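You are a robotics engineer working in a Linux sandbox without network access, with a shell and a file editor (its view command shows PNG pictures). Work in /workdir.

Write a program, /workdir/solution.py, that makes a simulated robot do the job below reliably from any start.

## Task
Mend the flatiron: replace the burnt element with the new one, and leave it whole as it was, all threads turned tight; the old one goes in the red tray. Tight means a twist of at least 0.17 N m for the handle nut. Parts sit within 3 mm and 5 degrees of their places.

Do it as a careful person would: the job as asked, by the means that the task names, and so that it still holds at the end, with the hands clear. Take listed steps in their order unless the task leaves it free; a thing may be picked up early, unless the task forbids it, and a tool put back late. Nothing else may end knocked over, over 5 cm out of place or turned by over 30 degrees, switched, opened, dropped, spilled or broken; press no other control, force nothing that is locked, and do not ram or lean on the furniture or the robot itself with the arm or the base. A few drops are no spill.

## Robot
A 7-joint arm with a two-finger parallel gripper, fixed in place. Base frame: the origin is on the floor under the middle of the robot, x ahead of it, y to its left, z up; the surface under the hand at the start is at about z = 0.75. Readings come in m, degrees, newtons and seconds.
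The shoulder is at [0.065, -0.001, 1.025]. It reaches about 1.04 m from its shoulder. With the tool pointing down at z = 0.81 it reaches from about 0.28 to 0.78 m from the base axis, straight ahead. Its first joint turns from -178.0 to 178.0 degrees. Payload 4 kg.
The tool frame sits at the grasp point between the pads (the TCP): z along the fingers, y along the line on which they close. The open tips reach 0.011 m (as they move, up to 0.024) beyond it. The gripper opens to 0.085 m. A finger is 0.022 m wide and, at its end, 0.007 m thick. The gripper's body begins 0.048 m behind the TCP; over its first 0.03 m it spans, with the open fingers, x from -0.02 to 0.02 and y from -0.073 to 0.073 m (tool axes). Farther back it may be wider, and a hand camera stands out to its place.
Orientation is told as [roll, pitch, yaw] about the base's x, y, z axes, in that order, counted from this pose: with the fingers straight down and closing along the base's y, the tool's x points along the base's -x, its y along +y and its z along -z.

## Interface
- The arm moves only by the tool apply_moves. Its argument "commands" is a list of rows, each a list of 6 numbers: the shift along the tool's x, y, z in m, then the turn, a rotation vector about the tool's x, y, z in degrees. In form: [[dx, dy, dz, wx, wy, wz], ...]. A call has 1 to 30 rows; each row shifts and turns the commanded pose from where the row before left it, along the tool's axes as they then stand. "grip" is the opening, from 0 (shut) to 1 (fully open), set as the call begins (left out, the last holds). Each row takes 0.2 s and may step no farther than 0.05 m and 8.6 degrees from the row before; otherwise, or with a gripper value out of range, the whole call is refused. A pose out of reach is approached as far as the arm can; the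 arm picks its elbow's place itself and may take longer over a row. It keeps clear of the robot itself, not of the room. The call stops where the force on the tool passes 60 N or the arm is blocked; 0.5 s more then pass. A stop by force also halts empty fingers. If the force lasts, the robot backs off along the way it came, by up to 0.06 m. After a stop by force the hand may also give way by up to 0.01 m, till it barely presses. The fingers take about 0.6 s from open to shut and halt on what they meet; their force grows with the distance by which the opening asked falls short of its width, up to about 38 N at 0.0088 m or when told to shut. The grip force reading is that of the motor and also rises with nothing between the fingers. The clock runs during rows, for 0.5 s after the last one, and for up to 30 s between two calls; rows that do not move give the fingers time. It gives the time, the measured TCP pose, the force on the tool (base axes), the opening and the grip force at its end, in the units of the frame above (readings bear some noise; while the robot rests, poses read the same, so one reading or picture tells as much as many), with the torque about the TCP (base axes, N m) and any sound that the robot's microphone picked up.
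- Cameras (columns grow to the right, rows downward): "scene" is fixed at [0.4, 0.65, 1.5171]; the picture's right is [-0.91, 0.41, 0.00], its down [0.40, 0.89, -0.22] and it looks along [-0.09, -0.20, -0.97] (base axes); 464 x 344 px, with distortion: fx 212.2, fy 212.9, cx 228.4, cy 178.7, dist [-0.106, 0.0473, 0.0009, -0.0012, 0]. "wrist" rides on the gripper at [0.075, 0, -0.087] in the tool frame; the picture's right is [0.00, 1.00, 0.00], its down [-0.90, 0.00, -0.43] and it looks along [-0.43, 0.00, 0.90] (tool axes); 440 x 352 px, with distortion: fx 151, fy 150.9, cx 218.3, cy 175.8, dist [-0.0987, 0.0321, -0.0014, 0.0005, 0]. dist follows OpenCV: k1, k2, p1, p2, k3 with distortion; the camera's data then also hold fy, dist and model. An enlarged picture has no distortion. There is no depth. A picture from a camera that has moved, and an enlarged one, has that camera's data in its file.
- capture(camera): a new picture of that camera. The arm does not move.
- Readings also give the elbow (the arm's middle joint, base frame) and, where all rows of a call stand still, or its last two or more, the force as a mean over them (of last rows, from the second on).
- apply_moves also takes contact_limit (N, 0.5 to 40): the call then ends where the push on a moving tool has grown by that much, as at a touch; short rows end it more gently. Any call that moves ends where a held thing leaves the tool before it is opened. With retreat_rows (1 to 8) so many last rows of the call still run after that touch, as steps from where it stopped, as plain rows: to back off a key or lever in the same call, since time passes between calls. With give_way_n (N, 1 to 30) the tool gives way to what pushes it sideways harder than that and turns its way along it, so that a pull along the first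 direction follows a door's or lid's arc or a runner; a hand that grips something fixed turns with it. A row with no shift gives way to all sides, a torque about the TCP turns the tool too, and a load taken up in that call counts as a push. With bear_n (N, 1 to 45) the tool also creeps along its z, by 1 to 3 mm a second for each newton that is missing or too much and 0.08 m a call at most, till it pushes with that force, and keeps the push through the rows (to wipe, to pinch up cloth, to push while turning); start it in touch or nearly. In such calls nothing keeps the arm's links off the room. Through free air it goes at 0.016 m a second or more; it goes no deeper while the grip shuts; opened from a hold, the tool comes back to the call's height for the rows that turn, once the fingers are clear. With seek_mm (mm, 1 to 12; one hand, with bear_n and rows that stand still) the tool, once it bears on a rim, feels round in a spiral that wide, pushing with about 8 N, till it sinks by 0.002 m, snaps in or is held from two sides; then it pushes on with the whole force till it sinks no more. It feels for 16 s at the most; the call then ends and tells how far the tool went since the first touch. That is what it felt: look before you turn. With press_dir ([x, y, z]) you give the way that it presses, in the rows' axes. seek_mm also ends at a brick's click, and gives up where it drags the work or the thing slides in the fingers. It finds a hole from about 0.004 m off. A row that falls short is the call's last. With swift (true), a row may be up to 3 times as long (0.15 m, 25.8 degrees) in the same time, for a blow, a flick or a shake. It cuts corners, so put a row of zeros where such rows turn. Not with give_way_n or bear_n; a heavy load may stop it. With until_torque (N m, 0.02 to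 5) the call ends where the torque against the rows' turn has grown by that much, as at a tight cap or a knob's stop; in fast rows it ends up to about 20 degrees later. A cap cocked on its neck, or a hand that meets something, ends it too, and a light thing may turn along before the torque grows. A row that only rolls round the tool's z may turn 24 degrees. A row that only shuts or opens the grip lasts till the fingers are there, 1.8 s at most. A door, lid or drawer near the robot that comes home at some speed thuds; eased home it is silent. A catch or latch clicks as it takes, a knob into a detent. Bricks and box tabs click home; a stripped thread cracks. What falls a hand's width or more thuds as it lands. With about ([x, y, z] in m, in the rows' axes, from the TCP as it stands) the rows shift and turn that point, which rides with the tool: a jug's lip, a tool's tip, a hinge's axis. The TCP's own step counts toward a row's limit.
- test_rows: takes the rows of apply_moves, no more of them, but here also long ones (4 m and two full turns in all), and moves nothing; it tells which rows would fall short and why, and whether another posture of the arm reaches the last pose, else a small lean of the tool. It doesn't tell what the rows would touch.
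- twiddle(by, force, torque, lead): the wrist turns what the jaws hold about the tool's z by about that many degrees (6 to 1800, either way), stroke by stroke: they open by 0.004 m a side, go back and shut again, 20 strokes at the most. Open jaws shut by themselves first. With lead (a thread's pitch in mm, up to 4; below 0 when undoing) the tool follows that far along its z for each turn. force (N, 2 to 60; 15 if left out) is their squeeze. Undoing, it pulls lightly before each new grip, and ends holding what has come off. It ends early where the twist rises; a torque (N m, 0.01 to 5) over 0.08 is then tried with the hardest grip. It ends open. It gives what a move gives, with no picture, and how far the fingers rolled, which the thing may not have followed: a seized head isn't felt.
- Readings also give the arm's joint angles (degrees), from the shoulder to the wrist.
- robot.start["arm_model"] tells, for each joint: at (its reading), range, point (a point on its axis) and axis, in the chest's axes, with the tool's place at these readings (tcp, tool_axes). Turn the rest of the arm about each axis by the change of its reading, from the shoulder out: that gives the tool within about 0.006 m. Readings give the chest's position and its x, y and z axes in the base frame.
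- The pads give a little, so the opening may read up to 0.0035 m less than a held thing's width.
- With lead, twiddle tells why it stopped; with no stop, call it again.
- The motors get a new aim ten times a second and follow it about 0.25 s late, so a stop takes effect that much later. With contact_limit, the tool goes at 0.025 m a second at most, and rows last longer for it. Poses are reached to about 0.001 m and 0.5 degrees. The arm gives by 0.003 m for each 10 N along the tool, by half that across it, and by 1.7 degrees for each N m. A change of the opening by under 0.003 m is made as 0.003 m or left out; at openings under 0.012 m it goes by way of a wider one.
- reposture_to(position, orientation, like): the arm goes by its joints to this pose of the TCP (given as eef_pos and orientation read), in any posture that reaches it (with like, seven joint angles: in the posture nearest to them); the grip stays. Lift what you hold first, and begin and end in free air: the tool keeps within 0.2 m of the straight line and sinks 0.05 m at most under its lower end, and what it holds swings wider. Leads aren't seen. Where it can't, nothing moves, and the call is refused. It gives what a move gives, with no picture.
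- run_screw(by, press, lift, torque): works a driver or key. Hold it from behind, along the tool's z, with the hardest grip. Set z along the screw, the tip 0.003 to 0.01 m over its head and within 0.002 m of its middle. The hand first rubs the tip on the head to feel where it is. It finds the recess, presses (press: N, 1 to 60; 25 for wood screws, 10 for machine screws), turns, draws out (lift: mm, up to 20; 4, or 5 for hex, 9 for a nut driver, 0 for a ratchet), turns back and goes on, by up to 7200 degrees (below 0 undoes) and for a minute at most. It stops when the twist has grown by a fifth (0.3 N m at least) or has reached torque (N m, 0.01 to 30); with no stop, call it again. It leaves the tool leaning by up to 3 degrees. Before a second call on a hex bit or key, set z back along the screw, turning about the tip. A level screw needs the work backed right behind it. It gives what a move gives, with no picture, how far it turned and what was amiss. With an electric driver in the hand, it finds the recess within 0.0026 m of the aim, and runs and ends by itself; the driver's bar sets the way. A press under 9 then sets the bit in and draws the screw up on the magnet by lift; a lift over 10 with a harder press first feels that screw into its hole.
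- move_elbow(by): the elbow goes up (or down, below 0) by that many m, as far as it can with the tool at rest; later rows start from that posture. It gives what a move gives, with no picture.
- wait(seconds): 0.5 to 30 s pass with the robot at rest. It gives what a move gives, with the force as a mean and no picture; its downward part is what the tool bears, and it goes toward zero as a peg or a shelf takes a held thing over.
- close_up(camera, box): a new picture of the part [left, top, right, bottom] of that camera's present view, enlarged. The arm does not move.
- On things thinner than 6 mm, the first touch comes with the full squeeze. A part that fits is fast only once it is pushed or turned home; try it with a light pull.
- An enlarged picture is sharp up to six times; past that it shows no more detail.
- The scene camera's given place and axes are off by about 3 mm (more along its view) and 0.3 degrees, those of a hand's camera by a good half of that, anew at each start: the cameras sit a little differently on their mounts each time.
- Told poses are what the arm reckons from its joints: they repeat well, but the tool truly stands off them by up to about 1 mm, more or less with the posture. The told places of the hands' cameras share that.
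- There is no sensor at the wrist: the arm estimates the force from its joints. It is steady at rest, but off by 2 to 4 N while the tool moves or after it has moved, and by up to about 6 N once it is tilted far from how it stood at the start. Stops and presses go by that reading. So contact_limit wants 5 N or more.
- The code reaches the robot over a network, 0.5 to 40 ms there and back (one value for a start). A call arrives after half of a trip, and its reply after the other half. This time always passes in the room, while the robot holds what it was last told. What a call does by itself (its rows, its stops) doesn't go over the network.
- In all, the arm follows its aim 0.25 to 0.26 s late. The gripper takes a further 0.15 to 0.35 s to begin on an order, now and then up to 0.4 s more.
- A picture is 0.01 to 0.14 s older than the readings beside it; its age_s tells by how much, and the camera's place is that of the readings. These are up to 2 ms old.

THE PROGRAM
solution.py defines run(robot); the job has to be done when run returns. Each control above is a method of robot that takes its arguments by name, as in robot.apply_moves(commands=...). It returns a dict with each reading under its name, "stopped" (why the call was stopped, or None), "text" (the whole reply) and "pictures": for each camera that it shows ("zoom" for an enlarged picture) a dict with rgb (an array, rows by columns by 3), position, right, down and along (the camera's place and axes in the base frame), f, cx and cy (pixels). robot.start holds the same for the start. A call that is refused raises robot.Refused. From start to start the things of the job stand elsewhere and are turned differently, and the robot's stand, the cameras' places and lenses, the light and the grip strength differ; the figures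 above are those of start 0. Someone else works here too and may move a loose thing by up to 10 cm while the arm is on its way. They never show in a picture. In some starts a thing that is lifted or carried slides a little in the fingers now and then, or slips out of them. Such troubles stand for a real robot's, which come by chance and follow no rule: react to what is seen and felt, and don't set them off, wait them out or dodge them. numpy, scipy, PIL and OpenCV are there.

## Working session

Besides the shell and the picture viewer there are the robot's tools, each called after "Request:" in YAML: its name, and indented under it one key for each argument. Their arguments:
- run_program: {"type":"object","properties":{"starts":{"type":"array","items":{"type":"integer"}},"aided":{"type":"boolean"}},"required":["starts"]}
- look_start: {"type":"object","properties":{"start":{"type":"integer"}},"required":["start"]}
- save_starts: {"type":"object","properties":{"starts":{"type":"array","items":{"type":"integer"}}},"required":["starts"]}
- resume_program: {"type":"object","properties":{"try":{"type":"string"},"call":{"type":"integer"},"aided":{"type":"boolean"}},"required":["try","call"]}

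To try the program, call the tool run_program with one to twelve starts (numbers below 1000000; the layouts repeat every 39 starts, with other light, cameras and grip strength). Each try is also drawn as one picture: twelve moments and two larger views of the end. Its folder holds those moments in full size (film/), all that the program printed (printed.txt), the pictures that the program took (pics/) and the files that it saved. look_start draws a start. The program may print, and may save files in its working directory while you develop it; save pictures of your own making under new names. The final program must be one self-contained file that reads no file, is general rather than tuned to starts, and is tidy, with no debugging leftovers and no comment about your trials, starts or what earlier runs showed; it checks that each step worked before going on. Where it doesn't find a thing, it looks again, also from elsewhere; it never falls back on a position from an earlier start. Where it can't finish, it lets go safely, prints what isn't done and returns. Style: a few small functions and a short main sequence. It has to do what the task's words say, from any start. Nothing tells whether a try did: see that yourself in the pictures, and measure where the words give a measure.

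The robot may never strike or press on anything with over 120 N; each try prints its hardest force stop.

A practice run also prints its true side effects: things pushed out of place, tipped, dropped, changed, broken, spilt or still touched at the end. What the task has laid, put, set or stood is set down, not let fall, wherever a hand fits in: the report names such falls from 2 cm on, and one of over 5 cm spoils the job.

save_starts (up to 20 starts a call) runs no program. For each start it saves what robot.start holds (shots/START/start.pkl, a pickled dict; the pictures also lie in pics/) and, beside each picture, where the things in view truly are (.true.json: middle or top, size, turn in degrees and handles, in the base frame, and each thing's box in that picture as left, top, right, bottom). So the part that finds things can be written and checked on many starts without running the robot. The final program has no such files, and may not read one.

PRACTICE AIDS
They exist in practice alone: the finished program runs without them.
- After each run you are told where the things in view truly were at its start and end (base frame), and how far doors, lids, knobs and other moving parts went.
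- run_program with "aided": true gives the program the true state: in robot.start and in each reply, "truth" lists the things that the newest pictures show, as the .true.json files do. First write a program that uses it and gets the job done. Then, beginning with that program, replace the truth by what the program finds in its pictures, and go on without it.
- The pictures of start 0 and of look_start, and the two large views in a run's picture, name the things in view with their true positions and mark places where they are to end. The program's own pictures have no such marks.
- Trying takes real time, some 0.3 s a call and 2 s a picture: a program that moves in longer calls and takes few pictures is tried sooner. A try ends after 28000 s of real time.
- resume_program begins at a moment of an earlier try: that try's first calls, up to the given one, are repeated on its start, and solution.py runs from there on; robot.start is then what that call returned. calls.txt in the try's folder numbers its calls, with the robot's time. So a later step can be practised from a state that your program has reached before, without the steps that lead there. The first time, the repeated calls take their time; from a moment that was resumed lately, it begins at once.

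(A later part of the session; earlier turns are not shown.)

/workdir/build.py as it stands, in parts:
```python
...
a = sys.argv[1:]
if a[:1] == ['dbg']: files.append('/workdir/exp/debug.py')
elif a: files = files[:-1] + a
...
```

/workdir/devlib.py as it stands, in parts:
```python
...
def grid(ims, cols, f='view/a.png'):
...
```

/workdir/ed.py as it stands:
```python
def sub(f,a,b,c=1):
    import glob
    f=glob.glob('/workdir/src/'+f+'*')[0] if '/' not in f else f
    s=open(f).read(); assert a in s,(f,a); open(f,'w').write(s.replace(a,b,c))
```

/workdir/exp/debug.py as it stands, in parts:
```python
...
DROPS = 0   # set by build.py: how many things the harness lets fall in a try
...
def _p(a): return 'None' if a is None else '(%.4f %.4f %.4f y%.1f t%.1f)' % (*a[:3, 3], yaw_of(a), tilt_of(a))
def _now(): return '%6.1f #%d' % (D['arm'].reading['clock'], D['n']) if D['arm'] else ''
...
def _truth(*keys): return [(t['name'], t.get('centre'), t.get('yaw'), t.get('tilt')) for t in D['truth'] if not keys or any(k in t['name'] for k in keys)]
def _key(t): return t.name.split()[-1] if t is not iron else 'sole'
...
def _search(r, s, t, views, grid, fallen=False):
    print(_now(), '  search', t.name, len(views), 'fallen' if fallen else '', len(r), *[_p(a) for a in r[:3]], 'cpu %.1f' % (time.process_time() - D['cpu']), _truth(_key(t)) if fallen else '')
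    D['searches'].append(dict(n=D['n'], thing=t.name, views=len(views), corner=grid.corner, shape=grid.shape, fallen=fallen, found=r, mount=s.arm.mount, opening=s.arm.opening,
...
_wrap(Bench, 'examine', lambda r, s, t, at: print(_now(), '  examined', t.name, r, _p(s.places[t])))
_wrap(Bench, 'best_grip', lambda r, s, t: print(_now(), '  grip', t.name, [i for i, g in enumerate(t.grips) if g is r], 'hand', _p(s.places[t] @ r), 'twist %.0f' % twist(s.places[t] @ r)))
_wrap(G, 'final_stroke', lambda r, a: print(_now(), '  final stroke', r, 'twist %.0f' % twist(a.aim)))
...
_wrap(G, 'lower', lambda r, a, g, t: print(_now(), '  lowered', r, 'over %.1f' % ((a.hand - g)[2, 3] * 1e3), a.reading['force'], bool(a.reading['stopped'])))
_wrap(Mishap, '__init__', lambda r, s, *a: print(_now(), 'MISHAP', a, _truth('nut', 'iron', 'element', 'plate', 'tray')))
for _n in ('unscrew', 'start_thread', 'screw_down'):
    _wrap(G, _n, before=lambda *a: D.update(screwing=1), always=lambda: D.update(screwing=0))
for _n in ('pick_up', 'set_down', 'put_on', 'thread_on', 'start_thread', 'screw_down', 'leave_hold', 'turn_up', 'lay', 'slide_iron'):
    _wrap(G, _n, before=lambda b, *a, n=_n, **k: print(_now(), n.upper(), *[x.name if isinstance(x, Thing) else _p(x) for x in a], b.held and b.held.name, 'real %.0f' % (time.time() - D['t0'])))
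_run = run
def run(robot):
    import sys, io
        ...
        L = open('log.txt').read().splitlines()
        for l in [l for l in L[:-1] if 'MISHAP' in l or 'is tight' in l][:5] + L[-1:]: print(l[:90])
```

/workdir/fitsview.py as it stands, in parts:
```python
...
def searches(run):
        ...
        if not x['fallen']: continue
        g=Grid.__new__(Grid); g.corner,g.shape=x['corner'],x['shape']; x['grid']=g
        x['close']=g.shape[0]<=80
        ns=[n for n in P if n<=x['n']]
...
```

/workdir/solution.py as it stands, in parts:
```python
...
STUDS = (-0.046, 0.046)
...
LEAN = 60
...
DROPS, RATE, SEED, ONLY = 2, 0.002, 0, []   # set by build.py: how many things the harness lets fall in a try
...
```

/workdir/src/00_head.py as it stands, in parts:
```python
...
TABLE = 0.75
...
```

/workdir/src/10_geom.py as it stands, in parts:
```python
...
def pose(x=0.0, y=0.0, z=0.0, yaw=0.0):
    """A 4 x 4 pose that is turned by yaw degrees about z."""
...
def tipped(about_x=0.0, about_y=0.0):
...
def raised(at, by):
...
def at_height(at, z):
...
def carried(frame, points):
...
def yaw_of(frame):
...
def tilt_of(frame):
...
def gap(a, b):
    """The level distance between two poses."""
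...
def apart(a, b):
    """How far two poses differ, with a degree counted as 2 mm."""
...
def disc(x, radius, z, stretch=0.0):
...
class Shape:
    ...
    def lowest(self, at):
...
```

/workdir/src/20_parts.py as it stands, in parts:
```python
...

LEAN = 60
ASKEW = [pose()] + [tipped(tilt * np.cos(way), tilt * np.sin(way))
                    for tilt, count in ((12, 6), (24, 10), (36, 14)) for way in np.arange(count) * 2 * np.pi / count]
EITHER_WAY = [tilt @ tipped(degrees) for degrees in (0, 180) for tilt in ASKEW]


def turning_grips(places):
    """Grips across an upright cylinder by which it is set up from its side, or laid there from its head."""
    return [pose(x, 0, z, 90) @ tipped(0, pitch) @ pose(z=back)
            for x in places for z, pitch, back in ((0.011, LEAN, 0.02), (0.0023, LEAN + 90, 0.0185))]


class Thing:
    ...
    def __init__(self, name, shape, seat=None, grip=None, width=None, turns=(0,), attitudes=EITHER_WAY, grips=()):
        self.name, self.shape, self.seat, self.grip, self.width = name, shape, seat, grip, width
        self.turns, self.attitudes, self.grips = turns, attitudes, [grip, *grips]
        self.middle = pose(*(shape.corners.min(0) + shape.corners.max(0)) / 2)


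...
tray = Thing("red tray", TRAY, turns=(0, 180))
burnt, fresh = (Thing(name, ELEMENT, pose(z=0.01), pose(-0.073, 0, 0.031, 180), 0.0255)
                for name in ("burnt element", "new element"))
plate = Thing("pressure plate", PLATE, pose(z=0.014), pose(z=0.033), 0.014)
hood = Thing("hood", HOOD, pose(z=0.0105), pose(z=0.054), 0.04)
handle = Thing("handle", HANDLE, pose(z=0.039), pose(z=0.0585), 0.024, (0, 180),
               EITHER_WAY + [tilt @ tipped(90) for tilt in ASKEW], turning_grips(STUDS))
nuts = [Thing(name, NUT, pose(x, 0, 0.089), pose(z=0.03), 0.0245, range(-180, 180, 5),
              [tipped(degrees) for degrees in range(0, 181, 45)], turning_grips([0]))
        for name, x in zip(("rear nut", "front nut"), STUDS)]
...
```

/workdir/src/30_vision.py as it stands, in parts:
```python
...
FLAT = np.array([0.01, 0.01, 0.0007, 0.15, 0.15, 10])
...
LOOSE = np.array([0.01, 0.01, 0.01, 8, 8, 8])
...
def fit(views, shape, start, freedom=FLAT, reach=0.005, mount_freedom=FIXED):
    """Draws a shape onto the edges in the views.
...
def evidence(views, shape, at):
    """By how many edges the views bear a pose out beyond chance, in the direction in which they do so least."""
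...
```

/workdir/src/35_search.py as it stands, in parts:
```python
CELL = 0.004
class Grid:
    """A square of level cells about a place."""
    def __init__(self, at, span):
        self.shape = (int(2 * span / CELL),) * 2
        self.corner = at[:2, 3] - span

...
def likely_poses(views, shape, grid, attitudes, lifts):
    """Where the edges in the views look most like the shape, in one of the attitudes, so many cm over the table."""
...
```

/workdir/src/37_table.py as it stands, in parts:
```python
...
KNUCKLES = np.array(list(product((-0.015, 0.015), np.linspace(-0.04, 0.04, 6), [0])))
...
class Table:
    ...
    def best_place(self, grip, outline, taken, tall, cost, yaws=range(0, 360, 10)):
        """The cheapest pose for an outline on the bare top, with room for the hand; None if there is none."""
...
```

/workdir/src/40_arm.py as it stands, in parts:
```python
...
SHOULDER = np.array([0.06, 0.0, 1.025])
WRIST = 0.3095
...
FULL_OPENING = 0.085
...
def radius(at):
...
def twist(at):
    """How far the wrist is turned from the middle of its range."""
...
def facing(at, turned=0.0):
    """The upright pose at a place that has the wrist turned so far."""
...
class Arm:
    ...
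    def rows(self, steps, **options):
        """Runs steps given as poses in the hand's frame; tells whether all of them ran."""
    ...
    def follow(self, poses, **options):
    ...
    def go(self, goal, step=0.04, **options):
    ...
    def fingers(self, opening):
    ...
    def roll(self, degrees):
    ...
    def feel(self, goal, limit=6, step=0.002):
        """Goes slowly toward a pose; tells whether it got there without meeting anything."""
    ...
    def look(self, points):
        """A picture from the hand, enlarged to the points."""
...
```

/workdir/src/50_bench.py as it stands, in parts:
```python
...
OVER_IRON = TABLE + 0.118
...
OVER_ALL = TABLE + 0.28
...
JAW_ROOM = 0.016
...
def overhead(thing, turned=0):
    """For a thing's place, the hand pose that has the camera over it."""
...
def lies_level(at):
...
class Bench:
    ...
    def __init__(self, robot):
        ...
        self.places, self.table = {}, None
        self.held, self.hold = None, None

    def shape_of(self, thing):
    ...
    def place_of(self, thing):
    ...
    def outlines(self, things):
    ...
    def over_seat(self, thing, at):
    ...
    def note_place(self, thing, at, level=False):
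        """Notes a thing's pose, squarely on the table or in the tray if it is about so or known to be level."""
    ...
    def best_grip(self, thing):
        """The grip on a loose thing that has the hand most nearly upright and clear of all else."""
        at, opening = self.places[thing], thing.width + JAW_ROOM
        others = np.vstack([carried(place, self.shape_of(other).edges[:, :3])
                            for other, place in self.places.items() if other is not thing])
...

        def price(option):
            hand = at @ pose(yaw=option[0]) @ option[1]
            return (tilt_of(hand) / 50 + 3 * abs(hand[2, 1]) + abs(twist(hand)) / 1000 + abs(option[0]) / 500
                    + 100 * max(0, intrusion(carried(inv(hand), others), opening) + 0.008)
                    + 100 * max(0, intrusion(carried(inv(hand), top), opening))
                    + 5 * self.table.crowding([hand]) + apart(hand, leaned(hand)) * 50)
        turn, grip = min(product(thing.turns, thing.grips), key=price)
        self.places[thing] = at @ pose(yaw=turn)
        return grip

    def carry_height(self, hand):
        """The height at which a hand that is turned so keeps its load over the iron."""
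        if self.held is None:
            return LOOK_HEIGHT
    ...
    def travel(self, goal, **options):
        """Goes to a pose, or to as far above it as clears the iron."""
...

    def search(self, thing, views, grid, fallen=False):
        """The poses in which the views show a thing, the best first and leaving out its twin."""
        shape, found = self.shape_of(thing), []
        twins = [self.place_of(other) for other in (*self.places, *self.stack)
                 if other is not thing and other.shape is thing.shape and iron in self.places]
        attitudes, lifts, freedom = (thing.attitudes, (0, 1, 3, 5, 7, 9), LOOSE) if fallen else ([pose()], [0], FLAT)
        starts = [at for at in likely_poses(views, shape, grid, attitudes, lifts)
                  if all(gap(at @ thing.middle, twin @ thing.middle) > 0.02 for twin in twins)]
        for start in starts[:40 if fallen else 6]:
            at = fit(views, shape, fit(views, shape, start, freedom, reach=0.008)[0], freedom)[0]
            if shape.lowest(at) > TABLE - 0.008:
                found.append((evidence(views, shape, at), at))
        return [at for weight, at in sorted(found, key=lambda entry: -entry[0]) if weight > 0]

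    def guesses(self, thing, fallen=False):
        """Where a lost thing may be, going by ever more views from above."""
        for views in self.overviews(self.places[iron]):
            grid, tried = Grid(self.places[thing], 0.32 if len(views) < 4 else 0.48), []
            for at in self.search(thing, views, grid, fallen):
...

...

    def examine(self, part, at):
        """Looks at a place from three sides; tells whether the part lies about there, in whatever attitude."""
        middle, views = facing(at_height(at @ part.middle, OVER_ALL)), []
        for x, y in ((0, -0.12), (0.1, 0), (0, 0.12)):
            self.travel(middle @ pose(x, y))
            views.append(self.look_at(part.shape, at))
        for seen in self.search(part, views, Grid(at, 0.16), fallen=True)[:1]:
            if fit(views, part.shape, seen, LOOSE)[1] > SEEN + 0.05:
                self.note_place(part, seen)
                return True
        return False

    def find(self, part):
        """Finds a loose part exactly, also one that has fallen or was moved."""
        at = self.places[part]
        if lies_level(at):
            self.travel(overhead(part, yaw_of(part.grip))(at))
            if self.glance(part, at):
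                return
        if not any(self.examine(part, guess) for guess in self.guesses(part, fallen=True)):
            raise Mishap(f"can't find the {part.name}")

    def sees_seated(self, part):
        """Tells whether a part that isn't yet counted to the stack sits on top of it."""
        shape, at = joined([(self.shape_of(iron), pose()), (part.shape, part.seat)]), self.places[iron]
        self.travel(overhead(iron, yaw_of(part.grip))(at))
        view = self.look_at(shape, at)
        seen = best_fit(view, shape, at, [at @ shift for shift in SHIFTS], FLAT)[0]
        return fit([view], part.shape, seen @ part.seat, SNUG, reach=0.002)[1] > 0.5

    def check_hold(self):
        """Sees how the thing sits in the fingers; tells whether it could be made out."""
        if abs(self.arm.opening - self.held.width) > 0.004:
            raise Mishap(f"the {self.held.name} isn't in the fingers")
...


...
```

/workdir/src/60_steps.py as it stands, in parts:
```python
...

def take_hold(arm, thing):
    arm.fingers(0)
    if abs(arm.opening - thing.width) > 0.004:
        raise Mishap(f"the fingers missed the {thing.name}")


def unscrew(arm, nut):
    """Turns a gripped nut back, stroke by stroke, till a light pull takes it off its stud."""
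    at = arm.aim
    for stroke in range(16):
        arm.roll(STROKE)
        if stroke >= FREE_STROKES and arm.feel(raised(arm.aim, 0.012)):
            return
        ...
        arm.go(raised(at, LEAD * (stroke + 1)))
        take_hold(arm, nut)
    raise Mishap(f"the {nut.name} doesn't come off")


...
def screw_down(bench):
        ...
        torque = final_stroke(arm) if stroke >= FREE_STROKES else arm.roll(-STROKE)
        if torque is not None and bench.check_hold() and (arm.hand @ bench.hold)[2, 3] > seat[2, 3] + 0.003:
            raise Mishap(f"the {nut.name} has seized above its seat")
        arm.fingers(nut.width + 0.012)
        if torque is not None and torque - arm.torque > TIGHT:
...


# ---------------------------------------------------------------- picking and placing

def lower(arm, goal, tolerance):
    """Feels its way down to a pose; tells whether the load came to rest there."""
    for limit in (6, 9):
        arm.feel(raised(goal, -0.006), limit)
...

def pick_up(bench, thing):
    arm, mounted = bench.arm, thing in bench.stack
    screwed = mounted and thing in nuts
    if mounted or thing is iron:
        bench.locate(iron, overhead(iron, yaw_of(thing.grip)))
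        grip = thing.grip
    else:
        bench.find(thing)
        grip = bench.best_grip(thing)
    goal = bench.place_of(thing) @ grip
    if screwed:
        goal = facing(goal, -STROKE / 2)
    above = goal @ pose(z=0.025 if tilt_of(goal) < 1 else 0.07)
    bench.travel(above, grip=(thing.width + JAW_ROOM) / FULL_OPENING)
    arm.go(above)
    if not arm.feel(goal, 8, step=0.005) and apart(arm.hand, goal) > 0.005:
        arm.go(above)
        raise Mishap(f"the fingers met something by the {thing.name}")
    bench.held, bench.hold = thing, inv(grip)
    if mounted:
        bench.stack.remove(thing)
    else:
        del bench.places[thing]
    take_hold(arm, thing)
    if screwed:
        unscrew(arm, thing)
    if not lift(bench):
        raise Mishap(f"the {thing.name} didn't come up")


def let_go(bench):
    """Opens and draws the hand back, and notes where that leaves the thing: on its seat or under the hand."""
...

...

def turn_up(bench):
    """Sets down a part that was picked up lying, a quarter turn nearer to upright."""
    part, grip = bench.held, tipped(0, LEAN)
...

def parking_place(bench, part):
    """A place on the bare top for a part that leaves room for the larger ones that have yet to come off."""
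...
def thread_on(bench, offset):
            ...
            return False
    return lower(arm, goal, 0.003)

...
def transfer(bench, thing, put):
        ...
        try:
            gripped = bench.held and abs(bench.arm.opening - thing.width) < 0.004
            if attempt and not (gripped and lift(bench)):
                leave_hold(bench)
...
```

```bash
cd /workdir && python3 - <<'EOF'
from ed import sub
# parts: grips carry their widths; flat parts get grips across their edges
sub('20','''def turning_grips(places):
    """Grips across an upright cylinder by which it is set up from its side, or laid there from its head."""
    return [pose(x, 0, z, 90) @ tipped(0, pitch) @ pose(z=back)
            for x in places for z, pitch, back in ((0.011, LEAN, 0.02), (0.0023, LEAN + 90, 0.0185))]
''','''def turning_grips(places, width):
    """Grips across an upright cylinder by which it is set up from its side, or laid there from its head."""
    return [(pose(x, 0, z, 90) @ tipped(0, pitch) @ pose(z=back), width)
            for x in places for z, pitch, back in ((0.011, LEAN, 0.02), (0.0023, LEAN + 90, 0.0185))]


def edge_grips(x, z, width):
    """Grips across the edges of a flat part that lies on its back, leaning toward its nearer end."""
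    return [(pose(x, 0, z) @ tipped(0, np.sign(x) * (180 - EDGE_LEAN)) @ pose(0, 0, EDGE_DEPTH, yaw), width)
            for yaw in (0, 180)]
''')
sub('20','''LEAN = 60
''','''LEAN = 60
EDGE_LEAN = 35
EDGE_DEPTH = 0.006
''')
sub('20','''[grip, *grips]''','''[(grip, width), *grips]''')
sub('20','''pose(-0.073, 0, 0.031, 180), 0.0255)
''','''pose(-0.073, 0, 0.031, 180), 0.0255,
                      grips=edge_grips(-0.066, 0.002, 0.078))
''')
sub('20','''pose(z=0.033), 0.014)''','''pose(z=0.033), 0.014, grips=edge_grips(-0.026, 0.003, 0.076))''')
sub('20','''pose(z=0.054), 0.04)''','''pose(z=0.054), 0.04, grips=edge_grips(0.06, 0.002, 0.069))''')
sub('20','''turning_grips(STUDS))''','''turning_grips(STUDS, 0.0235))''')
sub('20','''turning_grips([0]))''','''turning_grips([0], 0.0245))''')
# bench
sub('50','''self.held, self.hold = None, None''','''self.held, self.hold, self.width = None, None, None''')
sub('50','''        """The grip on a loose thing that has the hand most nearly upright and clear of all else."""
        at, opening = self.places[thing], thing.width + JAW_ROOM
''','''        """The grip on a loose thing that has the hand most nearly upright and clear of all else, and its width."""
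        at = self.places[thing]
''')
sub('50','''            hand = at @ pose(yaw=option[0]) @ option[1]
            return (tilt_of(hand) / 50 + 3 * abs(hand[2, 1]) + abs(twist(hand)) / 1000 + abs(option[0]) / 500
''','''            turn, (grip, width) = option
            hand, opening = at @ pose(yaw=turn) @ grip, min(FULL_OPENING, width + JAW_ROOM)
            return (tilt_of(hand) / 50 + 3 * abs(hand[2, 1]) + (twist(hand) / 200) ** 4 + abs(turn) / 500
''')
sub('50','''        turn, grip = min(product(thing.turns, thing.grips), key=price)
        self.places[thing] = at @ pose(yaw=turn)
        return grip
''','''        turn, grip = min(product(thing.turns, thing.grips), key=price)
        self.places[thing] = at @ pose(yaw=turn)
        return grip

    def grips_it(self):
        return self.held is not None and abs(self.arm.opening - self.width) < 0.004
''')
sub('50','''        if abs(self.arm.opening - self.held.width) > 0.004:''','''        if not self.grips_it():''')
s=open('src/50_bench.py').read()
a=s.index('    def search(self'); b=s.index('    def guesses')
s=s[:a]+'''    def search(self, thing, views, grid, fallen=False):
        """The poses in which the views show a thing, the best first and leaving out its twin."""
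        shape, starts = self.shape_of(thing), []
        twins = [self.place_of(other) @ thing.middle for other in (*self.places, *self.stack)
                 if other is not thing and other.shape is thing.shape and iron in self.places]
        attitudes, lifts, freedom = (thing.attitudes, (0, 1, 3, 5, 7, 9), LOOSE) if fallen else ([pose()], [0], FLAT)
        for at in likely_poses(views, shape, grid, attitudes, lifts):
            if all(gap(at @ thing.middle, twin) > 0.02 for twin in twins):
                if sum(gap(at, other) < 0.04 for other in starts) < (5 if grid.span > 0.2 else 20):
                    starts.append(at)
            if len(starts) == (40 if fallen else 6):
                break
        found = [fit(views, shape, fit(views, shape, start, freedom, reach=0.008)[0], freedom) for start in starts]
        found = [(evidence(views, shape, at), at) for at, score, _ in found
                 if score > SEEN and shape.lowest(at) > TABLE - 0.008]
        return [at for weight, at in sorted(found, key=lambda entry: -entry[0]) if weight > 8]

'''+s[b:]
a=s.index('    def examine(self'); b=s.index('    def sees_seated')
s=s[:a]+'''    def examine(self, part, at):
        """Looks at a place from three sides; tells whether the part lies about there, in whatever attitude."""
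        for _ in range(2):
            middle, views = facing(at_height(at @ part.middle, TABLE)), []
            for x, y in ((0, -0.12), (0.1, 0), (0, 0.12)):
                self.travel(at_height(middle @ pose(x + max(0, radius(middle) - 0.62), y), OVER_ALL))
                views.append(self.arm.look(carried(middle, disc(0, 0.12, 0.03))))
                views[-1].blockers += [(self.shape_of(other), place) for other, place in self.places.items()
                                       if other not in (part, tray)]
            found = self.search(part, views, Grid(middle, 0.18), fallen=True)
            if not found:
                return False
            at = found[0]
            if gap(at @ part.middle, middle) < 0.06:
                self.note_place(part, at)
                return True
        return False

    def find(self, part):
        """Finds a loose part exactly, also one that has fallen or was moved."""
        at = self.places[part]
        if lies_level(at):
            self.travel(overhead(part, yaw_of(part.grip))(at))
            if self.glance(part, at):
                return
        if not any(self.examine(part, guess) for guess in chain([at], self.guesses(part, fallen=True))):
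            raise Mishap(f"can't find the {part.name}")

'''+s[b:]
open('src/50_bench.py','w').write(s)
sub('35','''        self.shape = (int(2 * span / CELL),) * 2
''','''        self.span, self.shape = span, (int(2 * span / CELL),) * 2
''')
# steps
sub('60','''def take_hold(arm, thing):
    arm.fingers(0)
    if abs(arm.opening - thing.width) > 0.004:
        raise Mishap(f"the fingers missed the {thing.name}")


def unscrew(arm, nut):
    """Turns a gripped nut back, stroke by stroke, till a light pull takes it off its stud."""
    at = arm.aim
    for stroke in range(16):
        arm.roll(STROKE)
        if stroke >= FREE_STROKES and arm.feel(raised(arm.aim, 0.012)):''','''def take_hold(bench):
    bench.arm.fingers(0)
    if not bench.grips_it():
        raise Mishap(f"the fingers missed the {bench.held.name}")


def unscrew(bench, free_strokes):
    """Turns a gripped nut back, stroke by stroke, till a light pull takes it off its stud."""
    arm, nut, at = bench.arm, bench.held, bench.arm.aim
    for stroke in range(16):
        arm.roll(STROKE)
        if stroke >= free_strokes and arm.feel(raised(arm.aim, 0.012)):''')
sub('60','take_hold(arm, nut)','take_hold(bench)',9)
sub('60','''        if torque is not None and bench.check_hold() and (arm.hand @ bench.hold)[2, 3] > seat[2, 3] + 0.003:
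            raise Mishap(f"the {nut.name} has seized above its seat")
''','')
s=open('src/60_steps.py').read()
a=s.index('def pick_up('); b=s.index('def let_go')
s=s[:a]+'''def pick_up(bench, thing):
    arm, mounted = bench.arm, thing in bench.stack
    if mounted or thing is iron:
        bench.locate(iron, overhead(iron, yaw_of(thing.grip)))
        grip, width = thing.grip, thing.width
    else:
        bench.find(thing)
        grip, width = bench.best_grip(thing)
    goal = bench.place_of(thing) @ grip
    screwed = thing in nuts and grip is thing.grip and bench.over_seat(thing, bench.place_of(thing))
    if screwed:
        goal = facing(goal, -STROKE / 2)
    above = goal @ pose(z=0.025 if mounted else 0.1)
    bench.travel(above, grip=min(1.0, (width + JAW_ROOM) / FULL_OPENING))
    arm.go(above)
    if not arm.feel(goal, 8, step=0.005) and apart(arm.hand, goal) > 0.005:
        arm.go(above)
        raise Mishap(f"the fingers met something by the {thing.name}")
    bench.held, bench.hold, bench.width = thing, inv(grip), width
    if mounted:
        bench.stack.remove(thing)
    else:
        del bench.places[thing]
    take_hold(bench)
    if screwed:
        unscrew(bench, FREE_STROKES if mounted else 0)
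    if not lift(bench):
        raise Mishap(f"the {thing.name} didn't come up")


'''+s[b:]
a=s.index('def turn_up('); b=s.index('def parking_place')
s=s[:a]+'''def leaning_place(bench, hands, outline):
    """A place on the bare top for an outline, over which the arm can take the hand's poses."""
    def cost(spots, yaw):
        wrists = [norm(spots + (pose(yaw=yaw) @ hand @ pose(z=WRIST))[:3, 3] - SHOULDER, axis=1) for hand in hands]
        return 20 * (abs(np.array(wrists) - 0.55) - 0.14).clip(0).sum(0)
    taken = bench.outlines(bench.places)
    place = bench.table.best_place(hands[0], outline, taken, taken, cost)
    if place is None:
        raise Mishap(f"no room to turn the {bench.held.name} over")
    return place


def turn_up(bench):
    """Sets down a nut or the handle that was picked up lying, a quarter turn nearer to upright."""
    part, hand = bench.held, tipped(0, LEAN)
    hand = raised(hand, -part.shape.lowest(hand @ bench.hold))
    outline = np.vstack([carried(hand @ bench.hold, part.shape.corners), carried(hand, KNUCKLES)])
    set_down(bench, leaning_place(bench, [hand, hand @ tipped(0, -90)], outline) @ hand)


def turn_over(bench):
    """Swings a flat part that is held by its edges past the vertical and lays it down about its far end."""
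    arm, part = bench.arm, bench.held
    pads = (inv(bench.hold) @ pose(z=-EDGE_DEPTH))[0, 3]
    side, yaw = np.sign(pads), 180 * (bench.hold[1, 1] < 0)
    length = (side * (pads - part.shape.corners[:, 0])).max()

    def hand(degrees, span):
        x, z = side * np.cos(np.radians(degrees)), np.sin(np.radians(degrees))
        return (pose(pads - side * length + span * x, 0, max(span * z, 0.012))
                @ tipped(0, side * degrees * SWING / 90) @ pose(0, 0, EDGE_DEPTH, yaw))
    place = leaning_place(bench, [hand(90, length), hand(0, length)],
                          np.vstack([part.shape.outline, carried(hand(0, length), 1.3 * KNUCKLES)]))
    bench.travel(at_height(arm.aim, OVER_IRON + length))
    bench.travel(place @ hand(90, length + 0.02))
    arm.feel(place @ hand(90, 0.9 * length))
    span = (arm.aim @ pose(z=-EDGE_DEPTH))[2, 3] - TABLE
    arm.follow([place @ hand(degrees, span) for degrees in range(88, -1, -2)])
    bench.hold = inv(arm.hand) @ place
    let_go(bench)


'''+s[b:]
open('src/60_steps.py','w').write(s)
sub('60','''# ---------------------------------------------------------------- picking and placing
''','''# ---------------------------------------------------------------- picking and placing

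SWING = 108 - EDGE_LEAN

''')
sub('60','''    return lower(arm, goal, 0.003)''','''    return lower(arm, goal, 0.003 if part in nuts else 0.01)''')
sub('60','''            gripped = bench.held and abs(bench.arm.opening - thing.width) < 0.004
            if attempt and not (gripped and lift(bench)):''','''            if attempt and not (bench.grips_it() and lift(bench)):''')
sub('60','''                turn_up(bench)
                continue''','''                (turn_up if thing in (handle, *nuts) else turn_over)(bench)
                continue''')
EOF
python3 - <<'EOF'
import os; os.chdir('/workdir')
exec(open('/workdir/devlib.py').read().split('from dev import')[0])
np.set_printoptions(suppress=True, precision=3)
for part in (plate,hood,fresh):
  for g,w in part.grips[1:]:
    lying=tipped(180)      # on its back, nose toward +x
    h=lying@g; print(part.name,'hand z at pick',h[:3,2],'camera side',-h[:3,0], 'hold yy',inv(g)[1,1])
    pads=(g@pose(z=-EDGE_DEPTH))[0,3]; side=np.sign(pads); yaw=180*(inv(g)[1,1]<0)
    top=tipped(0,side*SWING)@pose(0,0,EDGE_DEPTH,yaw); p=top@inv(g)
    print('   at top: far end direction',-side*p[:3,0],'part z',p[:3,2],'hand z',top[:3,2],'side',side)
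EOF
```

```text
pressure plate hand z at pick [-0.574  0.     0.819] camera side [0.819 0.    0.574] hold yy 1.0
   at top: far end direction [ 0.309  0.    -0.951] part z [0.951 0.    0.309] hand z [-0.956  0.     0.292] side -1.0
pressure plate hand z at pick [-0.574  0.     0.819] camera side [-0.819  0.    -0.574] hold yy -1.0
   at top: far end direction [ 0.309 -0.    -0.951] part z [ 0.951 -0.     0.309] hand z [-0.956  0.     0.292] side -1.0
hood hand z at pick [0.574 0.    0.819] camera side [ 0.819 -0.    -0.574] hold yy 1.0
   at top: far end direction [-0.309 -0.    -0.951] part z [-0.951  0.     0.309] hand z [0.956 0.    0.292] side 1.0
hood hand z at pick [0.574 0.    0.819] camera side [-0.819  0.     0.574] hold yy -1.0
   at top: far end direction [-0.309  0.    -0.951] part z [-0.951  0.     0.309] hand z [0.956 0.    0.292] side 1.0
new element hand z at pick [-0.574  0.     0.819] camera side [0.819 0.    0.574] hold yy 1.0
   at top: far end direction [ 0.309  0.    -0.951] part z [0.951 0.    0.309] hand z [-0.956  0.     0.292] side -1.0
new element hand z at pick [-0.574  0.     0.819] camera side [-0.819  0.    -0.574] hold yy -1.0
   at top: far end direction [ 0.309 -0.    -0.951] part z [ 0.951 -0.     0.309] hand z [-0.956  0.     0.292] side -1.0
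```

```bash
cd /workdir && python3 - <<'EOF'
from ed import sub
sub('60','''    bench.travel(at_height(arm.aim, OVER_IRON + length))
    bench.travel(place @ hand(90, length + 0.02))
    arm.feel(place @ hand(90, 0.9 * length))
''','''    arm.go(at_height(arm.aim, OVER_IRON + length))
    bench.travel(place @ hand(90, length))
    arm.feel(place @ hand(90, 0.9 * length), step=0.004)
''')
sub('exp/debug.py','''_run = run
''','''_pick_up, _plan, _done = pick_up, plan, set()
def pick_up(bench, thing):
    mounted = thing in bench.stack
    _pick_up(bench, thing)
    R = bench.arm.robot
    if DROPS < 0 and mounted and thing not in _done and (not ONLY or any(o in thing.name for o in ONLY)):
        _done.add(thing)
        if R.rng.random() < RATE:
            w = 0.02 if thing in (handle, *nuts) else 0.04
            bench.arm.go(bench.arm.aim @ pose(R.rng.uniform(-0.03, 0.03), R.rng.uniform(-w, w)))
            print(_now(), 'DROPPED', thing.name, _p(bench.arm.hand @ bench.hold))
            bench.arm.rows([pose()] * 3, grip=(bench.arm.opening + 0.012) / 0.085); bench.arm.fingers(0)
            raise Mishap('harness drop')
def plan(bench):
    steps = _plan(bench)
    if DROPS < 0: steps = steps[:[s[0] for s in steps].index('put the new element on')]
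    return steps
_run = run
''')
sub('exp/debug.py',"'turn_up', 'lay'","'turn_up', 'turn_over', 'lay'")
sub('exp/debug.py',"'hand', _p(s.places[t] @ r), 'twist %.0f' % twist(s.places[t] @ r)","'hand', _p(s.places[t] @ r[0]), 'twist %.0f' % twist(s.places[t] @ r[0])")
sub('exp/debug.py',"""'MISHAP', a, _truth('nut', 'iron', 'element', 'plate', 'tray')""","""'MISHAP', *a""")
sub('exp/debug.py',"""if 'MISHAP' in l or 'is tight' in l][:5] + L[-1:]: print(l[:90])""","""if 'MISHAP' in l and 'harness' not in l or 'is tight' in l][:4] + [l for l in L if l.startswith(('Stopped', 'The iron', 'Traceback'))]: print(l[:70])""")
sub('exp/debug.py',"_truth(_key(t)) if fallen else ''","[x[1:] for x in _truth(_key(t))] if fallen else ''")
sub('fitsview.py',"g.corner,g.shape=x['corner'],x['shape']; x['grid']=g","g.corner,g.shape=x['corner'],x['shape']; g.span=g.shape[0]*CELL/2; x['grid']=g")
sub('fitsview.py',"g.shape[0]<=80","g.shape[0]<=100")
EOF
(python3 t22.py 023_start52:196,393,560 023_start60:301,307 > /tmp/a.txt &) ; sed -i 's/^class B.*/class B0(Bench):/; s/b=B()/b=B0()/' t18.py; timeout 400 python3 t18.py | cut -c1-130; cat /tmp/a.txt
```

```text
60 scene 1 [ 3.2 -3.3  0.8] (1, [-1.7, -0.3, 0.2]) (1, [-0.4, -0.5, -0.2]) (1, [-0.5, 0.1, 0.3]) t 8.0 6.4
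52 scene 1 [ 0.5 -5.8  0.2] (1, [-2.2, -3.3, 0.2]) (1, [-1.3, 2.7, 0.1]) (1, [-2.3, -1.4, -179.9]) t 5.0 6.3
47 scene 1 [ 0.2 -4.   0.4] (1, [0.2, 0.4, -0.0]) (1, [0.1, 0.2, 0.4]) (1, [0.7, -0.3, 0.4]) t 5.4 11.6
41 scene 1 [-7.4  4.6 -0.3] (1, [-0.8, 1.0, 0.1]) (1, [1.6, 0.4, -0.5]) (1, [-2.5, -0.7, -0.3]) t 7.0 8.1
39 scene 1 [ 3.1  2.4 -0.2] (1, [-1.9, -1.6, -0.5]) (1, [0.5, 3.1, -0.5]) (1, [-1.8, -1.5, -0.4]) t 6.2 10.0
40 scene 1 [-6.2  0.2  0.1] (1, [-1.8, 1.3, 0.3]) (1, [-2.1, -0.8, -0.3]) (1, [-0.8, 0.4, -179.9]) t 5.8 6.5
63 scene 1 [-2.1  2.3 -0.3] (1, [-0.4, 1.1, -0.4]) (1, [1.0, -0.3, -0.0]) (1, [0.1, 0.7, -0.1]) t 5.2 11.1
59 scene 1 [-7.9 -0.9  0.1] (1, [-2.3, -1.8, -0.2]) (1, [-0.9, 5.6, -0.7]) (1, [1.6, -6.4, -179.7]) t 6.6 11.0
44 scene 1 [-2.7 -0.5 -0.4] (1, [1.1, -2.0, -0.4]) (1, [-0.9, 1.9, 0.3]) (1, [0.8, -1.6, 179.8]) t 7.7 9.8
75 scene 1 [-2.4  5.7 -0.4] (1, [0.7, -0.2, -0.0]) (1, [-0.5, 0.6, -0.3]) (1, [1.5, 0.5, -179.6]) t 6.9 9.0
71 scene 1 [ 0.9  4.6 -0.7] (1, [-0.9, 1.1, -0.4]) (1, [0.2, 2.0, 0.1]) (1, [0.7, 0.1, 179.8]) t 6.3 6.7
55 scene 1 [ 3.8  4.  -0.1] (1, [-2.1, 0.3, 0.0]) (1, [0.3, 0.9, 0.2]) (1, [-0.2, 0.4, 0.5]) t 5.0 6.6Traceback (most recent call last):
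  File "<stdin>", line 34, in <module>
  File "/workdir/ed.py", line 3, in sub
    f=glob.glob('/workdir/src/'+f+'*')[0] if '/' not in f else f
      ~~~~~~~~~~~~~~~~~~~~~~~~~~~~~~~~^^^
IndexError: list index out of range
Traceback (most recent call last):
  File "/workdir/t22.py", line 6, in <module>
    f=x['bench'].search(th,V,x['grid'],True); out=[]; seen=[]
  File "/workdir/src/50_bench.py", line 145, in search
    if sum(gap(at, other) < 0.04 for other in starts) < (5 if grid.span > 0.2 else 20):
                                                              ^^^^^^^^^
AttributeError: 'Grid' object has no attribute 'span'
```

```bash
cd /workdir && python3 - <<'EOF'
from ed import sub
sub('./fitsview.py',"g.corner,g.shape=x['corner'],x['shape']; x['grid']=g","g.corner,g.shape=x['corner'],x['shape']; g.span=g.shape[0]*CELL/2; x['grid']=g")
sub('./fitsview.py',"g.shape[0]<=80","g.shape[0]<=100")
EOF
python3 t22.py 023_start52:196,393,560 & python3 t22.py 023_start60:301,307; wait; python3 build.py dbg -1 0.6 && python3 -c "import solution"
```

```text
start52 196 front nut  0 5s
start52 393 front nut close 1 (0.4773 0.4330 0.8439 t6 s0.77 e9) 3s
start60 301 pressure plate  6 (0.4404 0.2917 0.7708 t178 s0.81 e81) (0.6520 0.1257 0.7737 t170 s0.59 e28) 33s
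start60 307 pressure plate close 14 (0.4399 0.2910 0.7716 t180 s0.84 e110) (0.4399 0.2910 0.7655 t0 s0.62 e96) 11s
start52 560 hood  4 (0.4794 0.5626 0.7501 t1 s0.92 e174) 39s
```

```bash
cd /workdir && python3 - <<'EOF'
from ed import sub
sub('30','''    """By how many edges the views bear a pose out beyond chance, in the direction in which they do so least."""''','''    """By how many edges the views bear a pose out beyond chance; none if those all run one way."""''')
sub('30','''    return np.linalg.eigvalsh(total)[0]''','''    return total.trace() * (np.linalg.eigvalsh(total)[0] > 8)''')
sub('50','''if weight > 8]''','''if weight > 0]''')
sub('50','''< 0.04 for other in starts) < (5 if grid.span > 0.2 else 20)''','''< 0.02 for other in starts) < (8 if grid.span > 0.2 else 20)''')
EOF
python3 t22.py 023_start52:196,208,219,236,260,393,560 & python3 t22.py 023_start60:301,307 023_start41:; wait
```

```text
start52 196 front nut  1 (0.4785 0.4342 0.8441 t1 s0.79 e71) 4s
start52 208 front nut  1 (0.4740 0.4348 0.8488 t30 s0.63 e58) 7s
start52 219 front nut  1 (0.4786 0.4342 0.8442 t2 s0.74 e67) 4s
start52 236 front nut  1 (0.4788 0.4347 0.8402 t5 s0.69 e67) 4s
start52 260 front nut  0 6s
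start52 393 front nut close 1 (0.4773 0.4330 0.8439 t6 s0.77 e19) 3s
start60 301 pressure plate  3 (0.4404 0.2917 0.7708 t178 s0.81 e354) (0.6520 0.1267 0.7681 t168 s0.59 e148) 31s
start60 307 pressure plate close 14 (0.4399 0.2910 0.7716 t180 s0.84 e349) (0.4399 0.2910 0.7656 t0 s0.62 e243) 11s
start52 560 hood  10 (0.4794 0.5626 0.7501 t1 s0.92 e502) 39s
start41 328 handle  14 (0.3422 0.5098 0.7509 t1 s0.78 e397) 48s
start41 334 handle close 28 (0.3420 0.5089 0.7504 t0 s0.89 e528) 14s
```

```bash
cd /workdir && python3 build.py dbg -1 0.6 && python3 -c "import solution"
```

```text
(no output)
```

Request:
run_program:
  starts: [40,41,44,55,59,63,71,75]
  aided: true

```text
start 40: the program ran to its end; ended at 800 s after 343 calls; force stops 0; side effects: none; picture: runs/024_start40/film.png
truly, at the start (base frame, m): iron soleplate middle [0.522, 0.309, 0.799], turned -137.0 degrees; iron hood middle [0.523, 0.309, 0.782], turned -137.0 degrees; iron handle middle [0.53, 0.317, 0.814], turned -137.0 degrees; new element middle [0.416, 0.461, 0.76], turned 175.0 degrees; handle nut middle [0.564, 0.348, 0.846], turned -137.0 degrees; handle nut middle [0.497, 0.285, 0.846], turned -137.0 degrees; red tray top [0.747, 0.283, 0.754], turned 145.0 degrees; leaflet middle [0.27, 0.707, 0.874], turned -41.0 degrees
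truly, at the end (base frame, m): iron soleplate middle [0.523, 0.309, 0.799], turned -137.0 degrees; iron hood middle [0.523, 0.31, 0.782], turned -137.0 degrees; iron handle middle [0.531, 0.317, 0.814], turned -137.0 degrees; new element middle [0.416, 0.461, 0.76], turned 175.0 degrees; handle nut middle [0.6, 0.176, 0.763], turned 149.0 degrees; handle nut middle [0.497, 0.285, 0.846], turned -137.0 degrees; red tray top [0.752, 0.273, 0.754], turned 148.0 degrees; leaflet middle [0.27, 0.707, 0.874], turned -41.0 degrees
 220.5 #99 MISHAP the fingers met something by the rear nut
 244.3 #110 MISHAP the fingers met something by the rear nut
 268.4 #121 MISHAP the fingers met something by the rear nut
 360.4 #166 MISHAP can't find the rear nut
Stopped: gave up on the rear nut. Not done: take the rear nut off; tak

start 41: the program ran to its end; ended at 774 s after 295 calls; force stops 0; side effects: none; picture: runs/024_start41/film.png
truly, at the start (base frame, m): iron soleplate middle [0.336, 0.377, 0.799], turned 165.0 degrees; iron hood middle [0.337, 0.377, 0.782], turned 165.0 degrees; iron handle middle [0.347, 0.374, 0.814], turned 165.0 degrees; new element middle [0.075, 0.528, 0.76], turned -50.0 degrees; handle nut middle [0.391, 0.362, 0.846], turned 165.0 degrees; handle nut middle [0.302, 0.386, 0.846], turned 165.0 degrees; red tray top [0.568, 0.235, 0.754], turned 145.0 degrees
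truly, at the end (base frame, m): iron soleplate middle [0.337, 0.376, 0.799], turned 165.0 degrees; iron hood middle [0.338, 0.376, 0.782], turned 165.0 degrees; iron handle middle [0.291, 0.302, 0.762], turned 148.0 degrees; new element middle [0.075, 0.528, 0.76], turned -50.0 degrees; handle nut middle [0.467, 0.109, 0.757], turned 171.0 degrees; handle nut middle [0.179, 0.468, 0.757], turned 67.0 degrees; red tray top [0.568, 0.235, 0.754], turned 145.0 degrees; red tray middle [0.568, 0.235, 0.764], turned -35.0 degrees
 445.6 #213 MISHAP the arm was held up on its way
 478.3 #221 MISHAP the arm was held up on its way
 509.1 #229 MISHAP the arm was held up on its way
 540.0 #237 MISHAP the arm was held up on its way
Stopped: gave up on the handle. Not done: take the handle off; take th

start 44: the program ran to its end; ended at 1082 s after 475 calls; force stops 0; side effects: none; picture: runs/024_start44/film.png
truly, at the start (base frame, m): iron soleplate middle [0.485, 0.429, 0.799], turned -123.0 degrees; iron hood middle [0.485, 0.43, 0.782], turned -123.0 degrees; iron handle middle [0.491, 0.439, 0.814], turned -123.0 degrees; new element middle [0.287, 0.544, 0.76], turned 62.0 degrees; handle nut middle [0.516, 0.477, 0.846], turned -123.0 degrees; handle nut middle [0.466, 0.4, 0.846], turned -123.0 degrees; red tray top [0.662, 0.326, 0.754], turned 139.0 degrees; red tray middle [0.662, 0.326, 0.764], turned -41.0 degrees
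truly, at the end (base frame, m): iron soleplate middle [0.484, 0.429, 0.799], turned -124.0 degrees; iron hood middle [0.484, 0.43, 0.782], turned -123.0 degrees; iron handle middle [0.49, 0.438, 0.814], turned -124.0 degrees; new element middle [0.287, 0.544, 0.76], turned 62.0 degrees; handle nut middle [0.17, 0.544, 0.757], turned -15.0 degrees; red tray top [0.662, 0.326, 0.754], turned 139.0 degrees
 440.5 #205 MISHAP can't find the front nut
 512.4 #233 MISHAP can't find the front nut
 577.1 #261 MISHAP can't find the front nut
 647.4 #289 MISHAP can't find the front nut
Stopped: gave up on the front nut. Not done: take the front nut off; t

start 55: the program ran to its end; ended at 2430 s after 654 calls; force stops 0; side effects: none; picture: runs/024_start55/film.png
truly, at the start (base frame, m): iron soleplate middle [0.51, 0.432, 0.799], turned -141.0 degrees; iron hood middle [0.51, 0.432, 0.782], turned -141.0 degrees; iron handle middle [0.518, 0.438, 0.814], turned -141.0 degrees; new element middle [0.282, 0.572, 0.76], turned -43.0 degrees; handle nut middle [0.554, 0.467, 0.846], turned -141.0 degrees; handle nut middle [0.483, 0.41, 0.846], turned -141.0 degrees; red tray top [0.636, 0.321, 0.754], turned 126.0 degrees; leaflet middle [0.276, 0.797, 0.874], turned -45.0 degrees
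truly, at the end (base frame, m): iron soleplate middle [0.488, 0.417, 0.799], turned -141.0 degrees; pressure plate middle [0.442, 0.441, 0.771], turned -138.0 degrees; iron hood middle [0.404, 0.519, 0.771], turned -101.0 degrees; iron handle middle [0.32, 0.472, 0.775], turned -50.0 degrees; new element middle [0.282, 0.572, 0.76], turned -43.0 degrees; handle nut middle [0.511, 0.264, 0.757], turned -11.0 degrees; handle nut middle [0.543, 0.223, 0.757], turned 20.0 degrees; burnt element middle [0.492, 0.42, 0.77], turned -141.0 degrees; red tray top [0.636, 0.321, 0.754], turned 126.0 degrees
 643.2 #301 MISHAP can't find the pressure plate
 811.6 #335 MISHAP can't find the pressure plate
 980.8 #369 MISHAP can't find the pressure plate
1156.4 #403 MISHAP can't find the pressure plate
Stopped: gave up on the pressure plate. Not done: take the pressure pl

start 59: the program did not end by itself; ended at 0 s after 0 calls; force stops 0; side effects: none; picture: runs/024_start59/film.png
truly, at the start (base frame, m): iron soleplate middle [0.516, 0.267, 0.799], turned -121.0 degrees; iron hood middle [0.516, 0.267, 0.782], turned -121.0 degrees; iron handle middle [0.521, 0.276, 0.814], turned -121.0 degrees; new element middle [0.345, 0.345, 0.76], turned 3.0 degrees; handle nut middle [0.545, 0.316, 0.846], turned -121.0 degrees; handle nut middle [0.498, 0.237, 0.846], turned -121.0 degrees; red tray top [0.716, 0.183, 0.754], turned 113.0 degrees; red tray middle [0.716, 0.183, 0.764], turned -67.0 degrees
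truly, at the end (base frame, m): iron soleplate middle [0.516, 0.267, 0.799], turned -121.0 degrees; iron hood middle [0.516, 0.267, 0.782], turned -121.0 degrees; iron handle middle [0.521, 0.276, 0.814], turned -121.0 degrees; new element middle [0.345, 0.345, 0.76], turned 3.0 degrees; handle nut middle [0.545, 0.316, 0.846], turned -121.0 degrees; handle nut middle [0.498, 0.237, 0.846], turned -121.0 degrees; red tray top [0.716, 0.183, 0.754], turned 113.0 degrees; red tray middle [0.716, 0.183, 0.764], turned -67.0 degrees

start 63: the program ran to its end; ended at 866 s after 329 calls; force stops 0; side effects: none; picture: runs/024_start63/film.png
truly, at the start (base frame, m): iron soleplate middle [0.53, 0.304, 0.799], turned -133.0 degrees; iron hood middle [0.53, 0.304, 0.782], turned -133.0 degrees; iron handle middle [0.537, 0.312, 0.814], turned -133.0 degrees; new element middle [0.394, 0.395, 0.76], turned 8.0 degrees; handle nut middle [0.569, 0.345, 0.846], turned -133.0 degrees; handle nut middle [0.506, 0.278, 0.846], turned -133.0 degrees; red tray top [0.662, 0.155, 0.754], turned 129.0 degrees
truly, at the end (base frame, m): iron soleplate middle [0.531, 0.303, 0.799], turned -133.0 degrees; iron hood middle [0.532, 0.304, 0.782], turned -134.0 degrees; iron handle middle [0.455, 0.207, 0.767], turned 168.0 degrees; new element middle [0.394, 0.395, 0.76], turned 8.0 degrees; handle nut middle [0.289, 0.344, 0.757], turned -151.0 degrees; handle nut middle [0.569, 0.055, 0.757], turned 173.0 degrees; red tray top [0.668, 0.155, 0.754], turned 130.0 degrees; red tray middle [0.668, 0.155, 0.764], turned -50.0 degrees
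 432.9 #210 MISHAP the fingers met something by the handle
 472.0 #221 MISHAP the fingers met something by the handle
 513.2 #232 MISHAP the fingers met something by the handle
 553.0 #243 MISHAP the fingers met something by the handle
Stopped: gave up on the handle. Not done: take the handle off; take th

start 71: the program ran to its end; ended at 936 s after 392 calls; force stops 0; side effects: none; picture: runs/024_start71/film.png
truly, at the start (base frame, m): iron soleplate middle [0.332, 0.306, 0.799], turned -80.0 degrees; iron hood middle [0.331, 0.306, 0.782], turned -80.0 degrees; iron handle middle [0.33, 0.317, 0.814], turned -80.0 degrees; new element middle [0.127, 0.5, 0.76], turned -46.0 degrees; handle nut middle [0.322, 0.362, 0.846], turned -80.0 degrees; handle nut middle [0.337, 0.271, 0.846], turned -80.0 degrees; red tray top [0.544, 0.194, 0.754], turned 142.0 degrees; leaflet middle [0.135, 0.726, 0.874], turned -45.0 degrees
truly, at the end (base frame, m): iron soleplate middle [0.332, 0.305, 0.799], turned -80.0 degrees; iron hood middle [0.331, 0.306, 0.782], turned -80.0 degrees; iron handle middle [0.33, 0.316, 0.814], turned -80.0 degrees; new element middle [0.127, 0.5, 0.76], turned -46.0 degrees; handle nut middle [0.332, 0.553, 0.763], turned -130.0 degrees; handle nut middle [0.337, 0.271, 0.846], turned -80.0 degrees; red tray top [0.544, 0.194, 0.754], turned 142.0 degrees; red tray middle [0.544, 0.194, 0.764], turned -38.0 degrees
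 286.0 #128 MISHAP can't find the rear nut
 354.5 #156 MISHAP can't find the rear nut
 421.8 #184 MISHAP can't find the rear nut
 495.3 #212 MISHAP can't find the rear nut
Stopped: gave up on the rear nut. Not done: take the rear nut off; tak

start 75: the program did not end by itself; ended at 0 s after 0 calls; force stops 0; side effects: none; picture: runs/024_start75/film.png
truly, at the start (base frame, m): iron soleplate middle [0.595, 0.304, 0.799], turned -126.0 degrees; iron hood middle [0.596, 0.304, 0.782], turned -126.0 degrees; iron handle middle [0.602, 0.312, 0.814], turned -126.0 degrees; new element middle [0.449, 0.409, 0.76], turned 179.0 degrees; handle nut middle [0.629, 0.35, 0.846], turned -126.0 degrees; handle nut middle [0.575, 0.275, 0.846], turned -126.0 degrees; red tray top [0.823, 0.246, 0.754], turned 130.0 degrees
truly, at the end (base frame, m): iron soleplate middle [0.595, 0.304, 0.799], turned -126.0 degrees; iron hood middle [0.596, 0.304, 0.782], turned -126.0 degrees; iron handle middle [0.602, 0.312, 0.814], turned -126.0 degrees; new element middle [0.449, 0.409, 0.76], turned 179.0 degrees; handle nut middle [0.629, 0.35, 0.846], turned -126.0 degrees; handle nut middle [0.575, 0.275, 0.846], turned -126.0 degrees; red tray top [0.823, 0.246, 0.754], turned 130.0 degrees
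```

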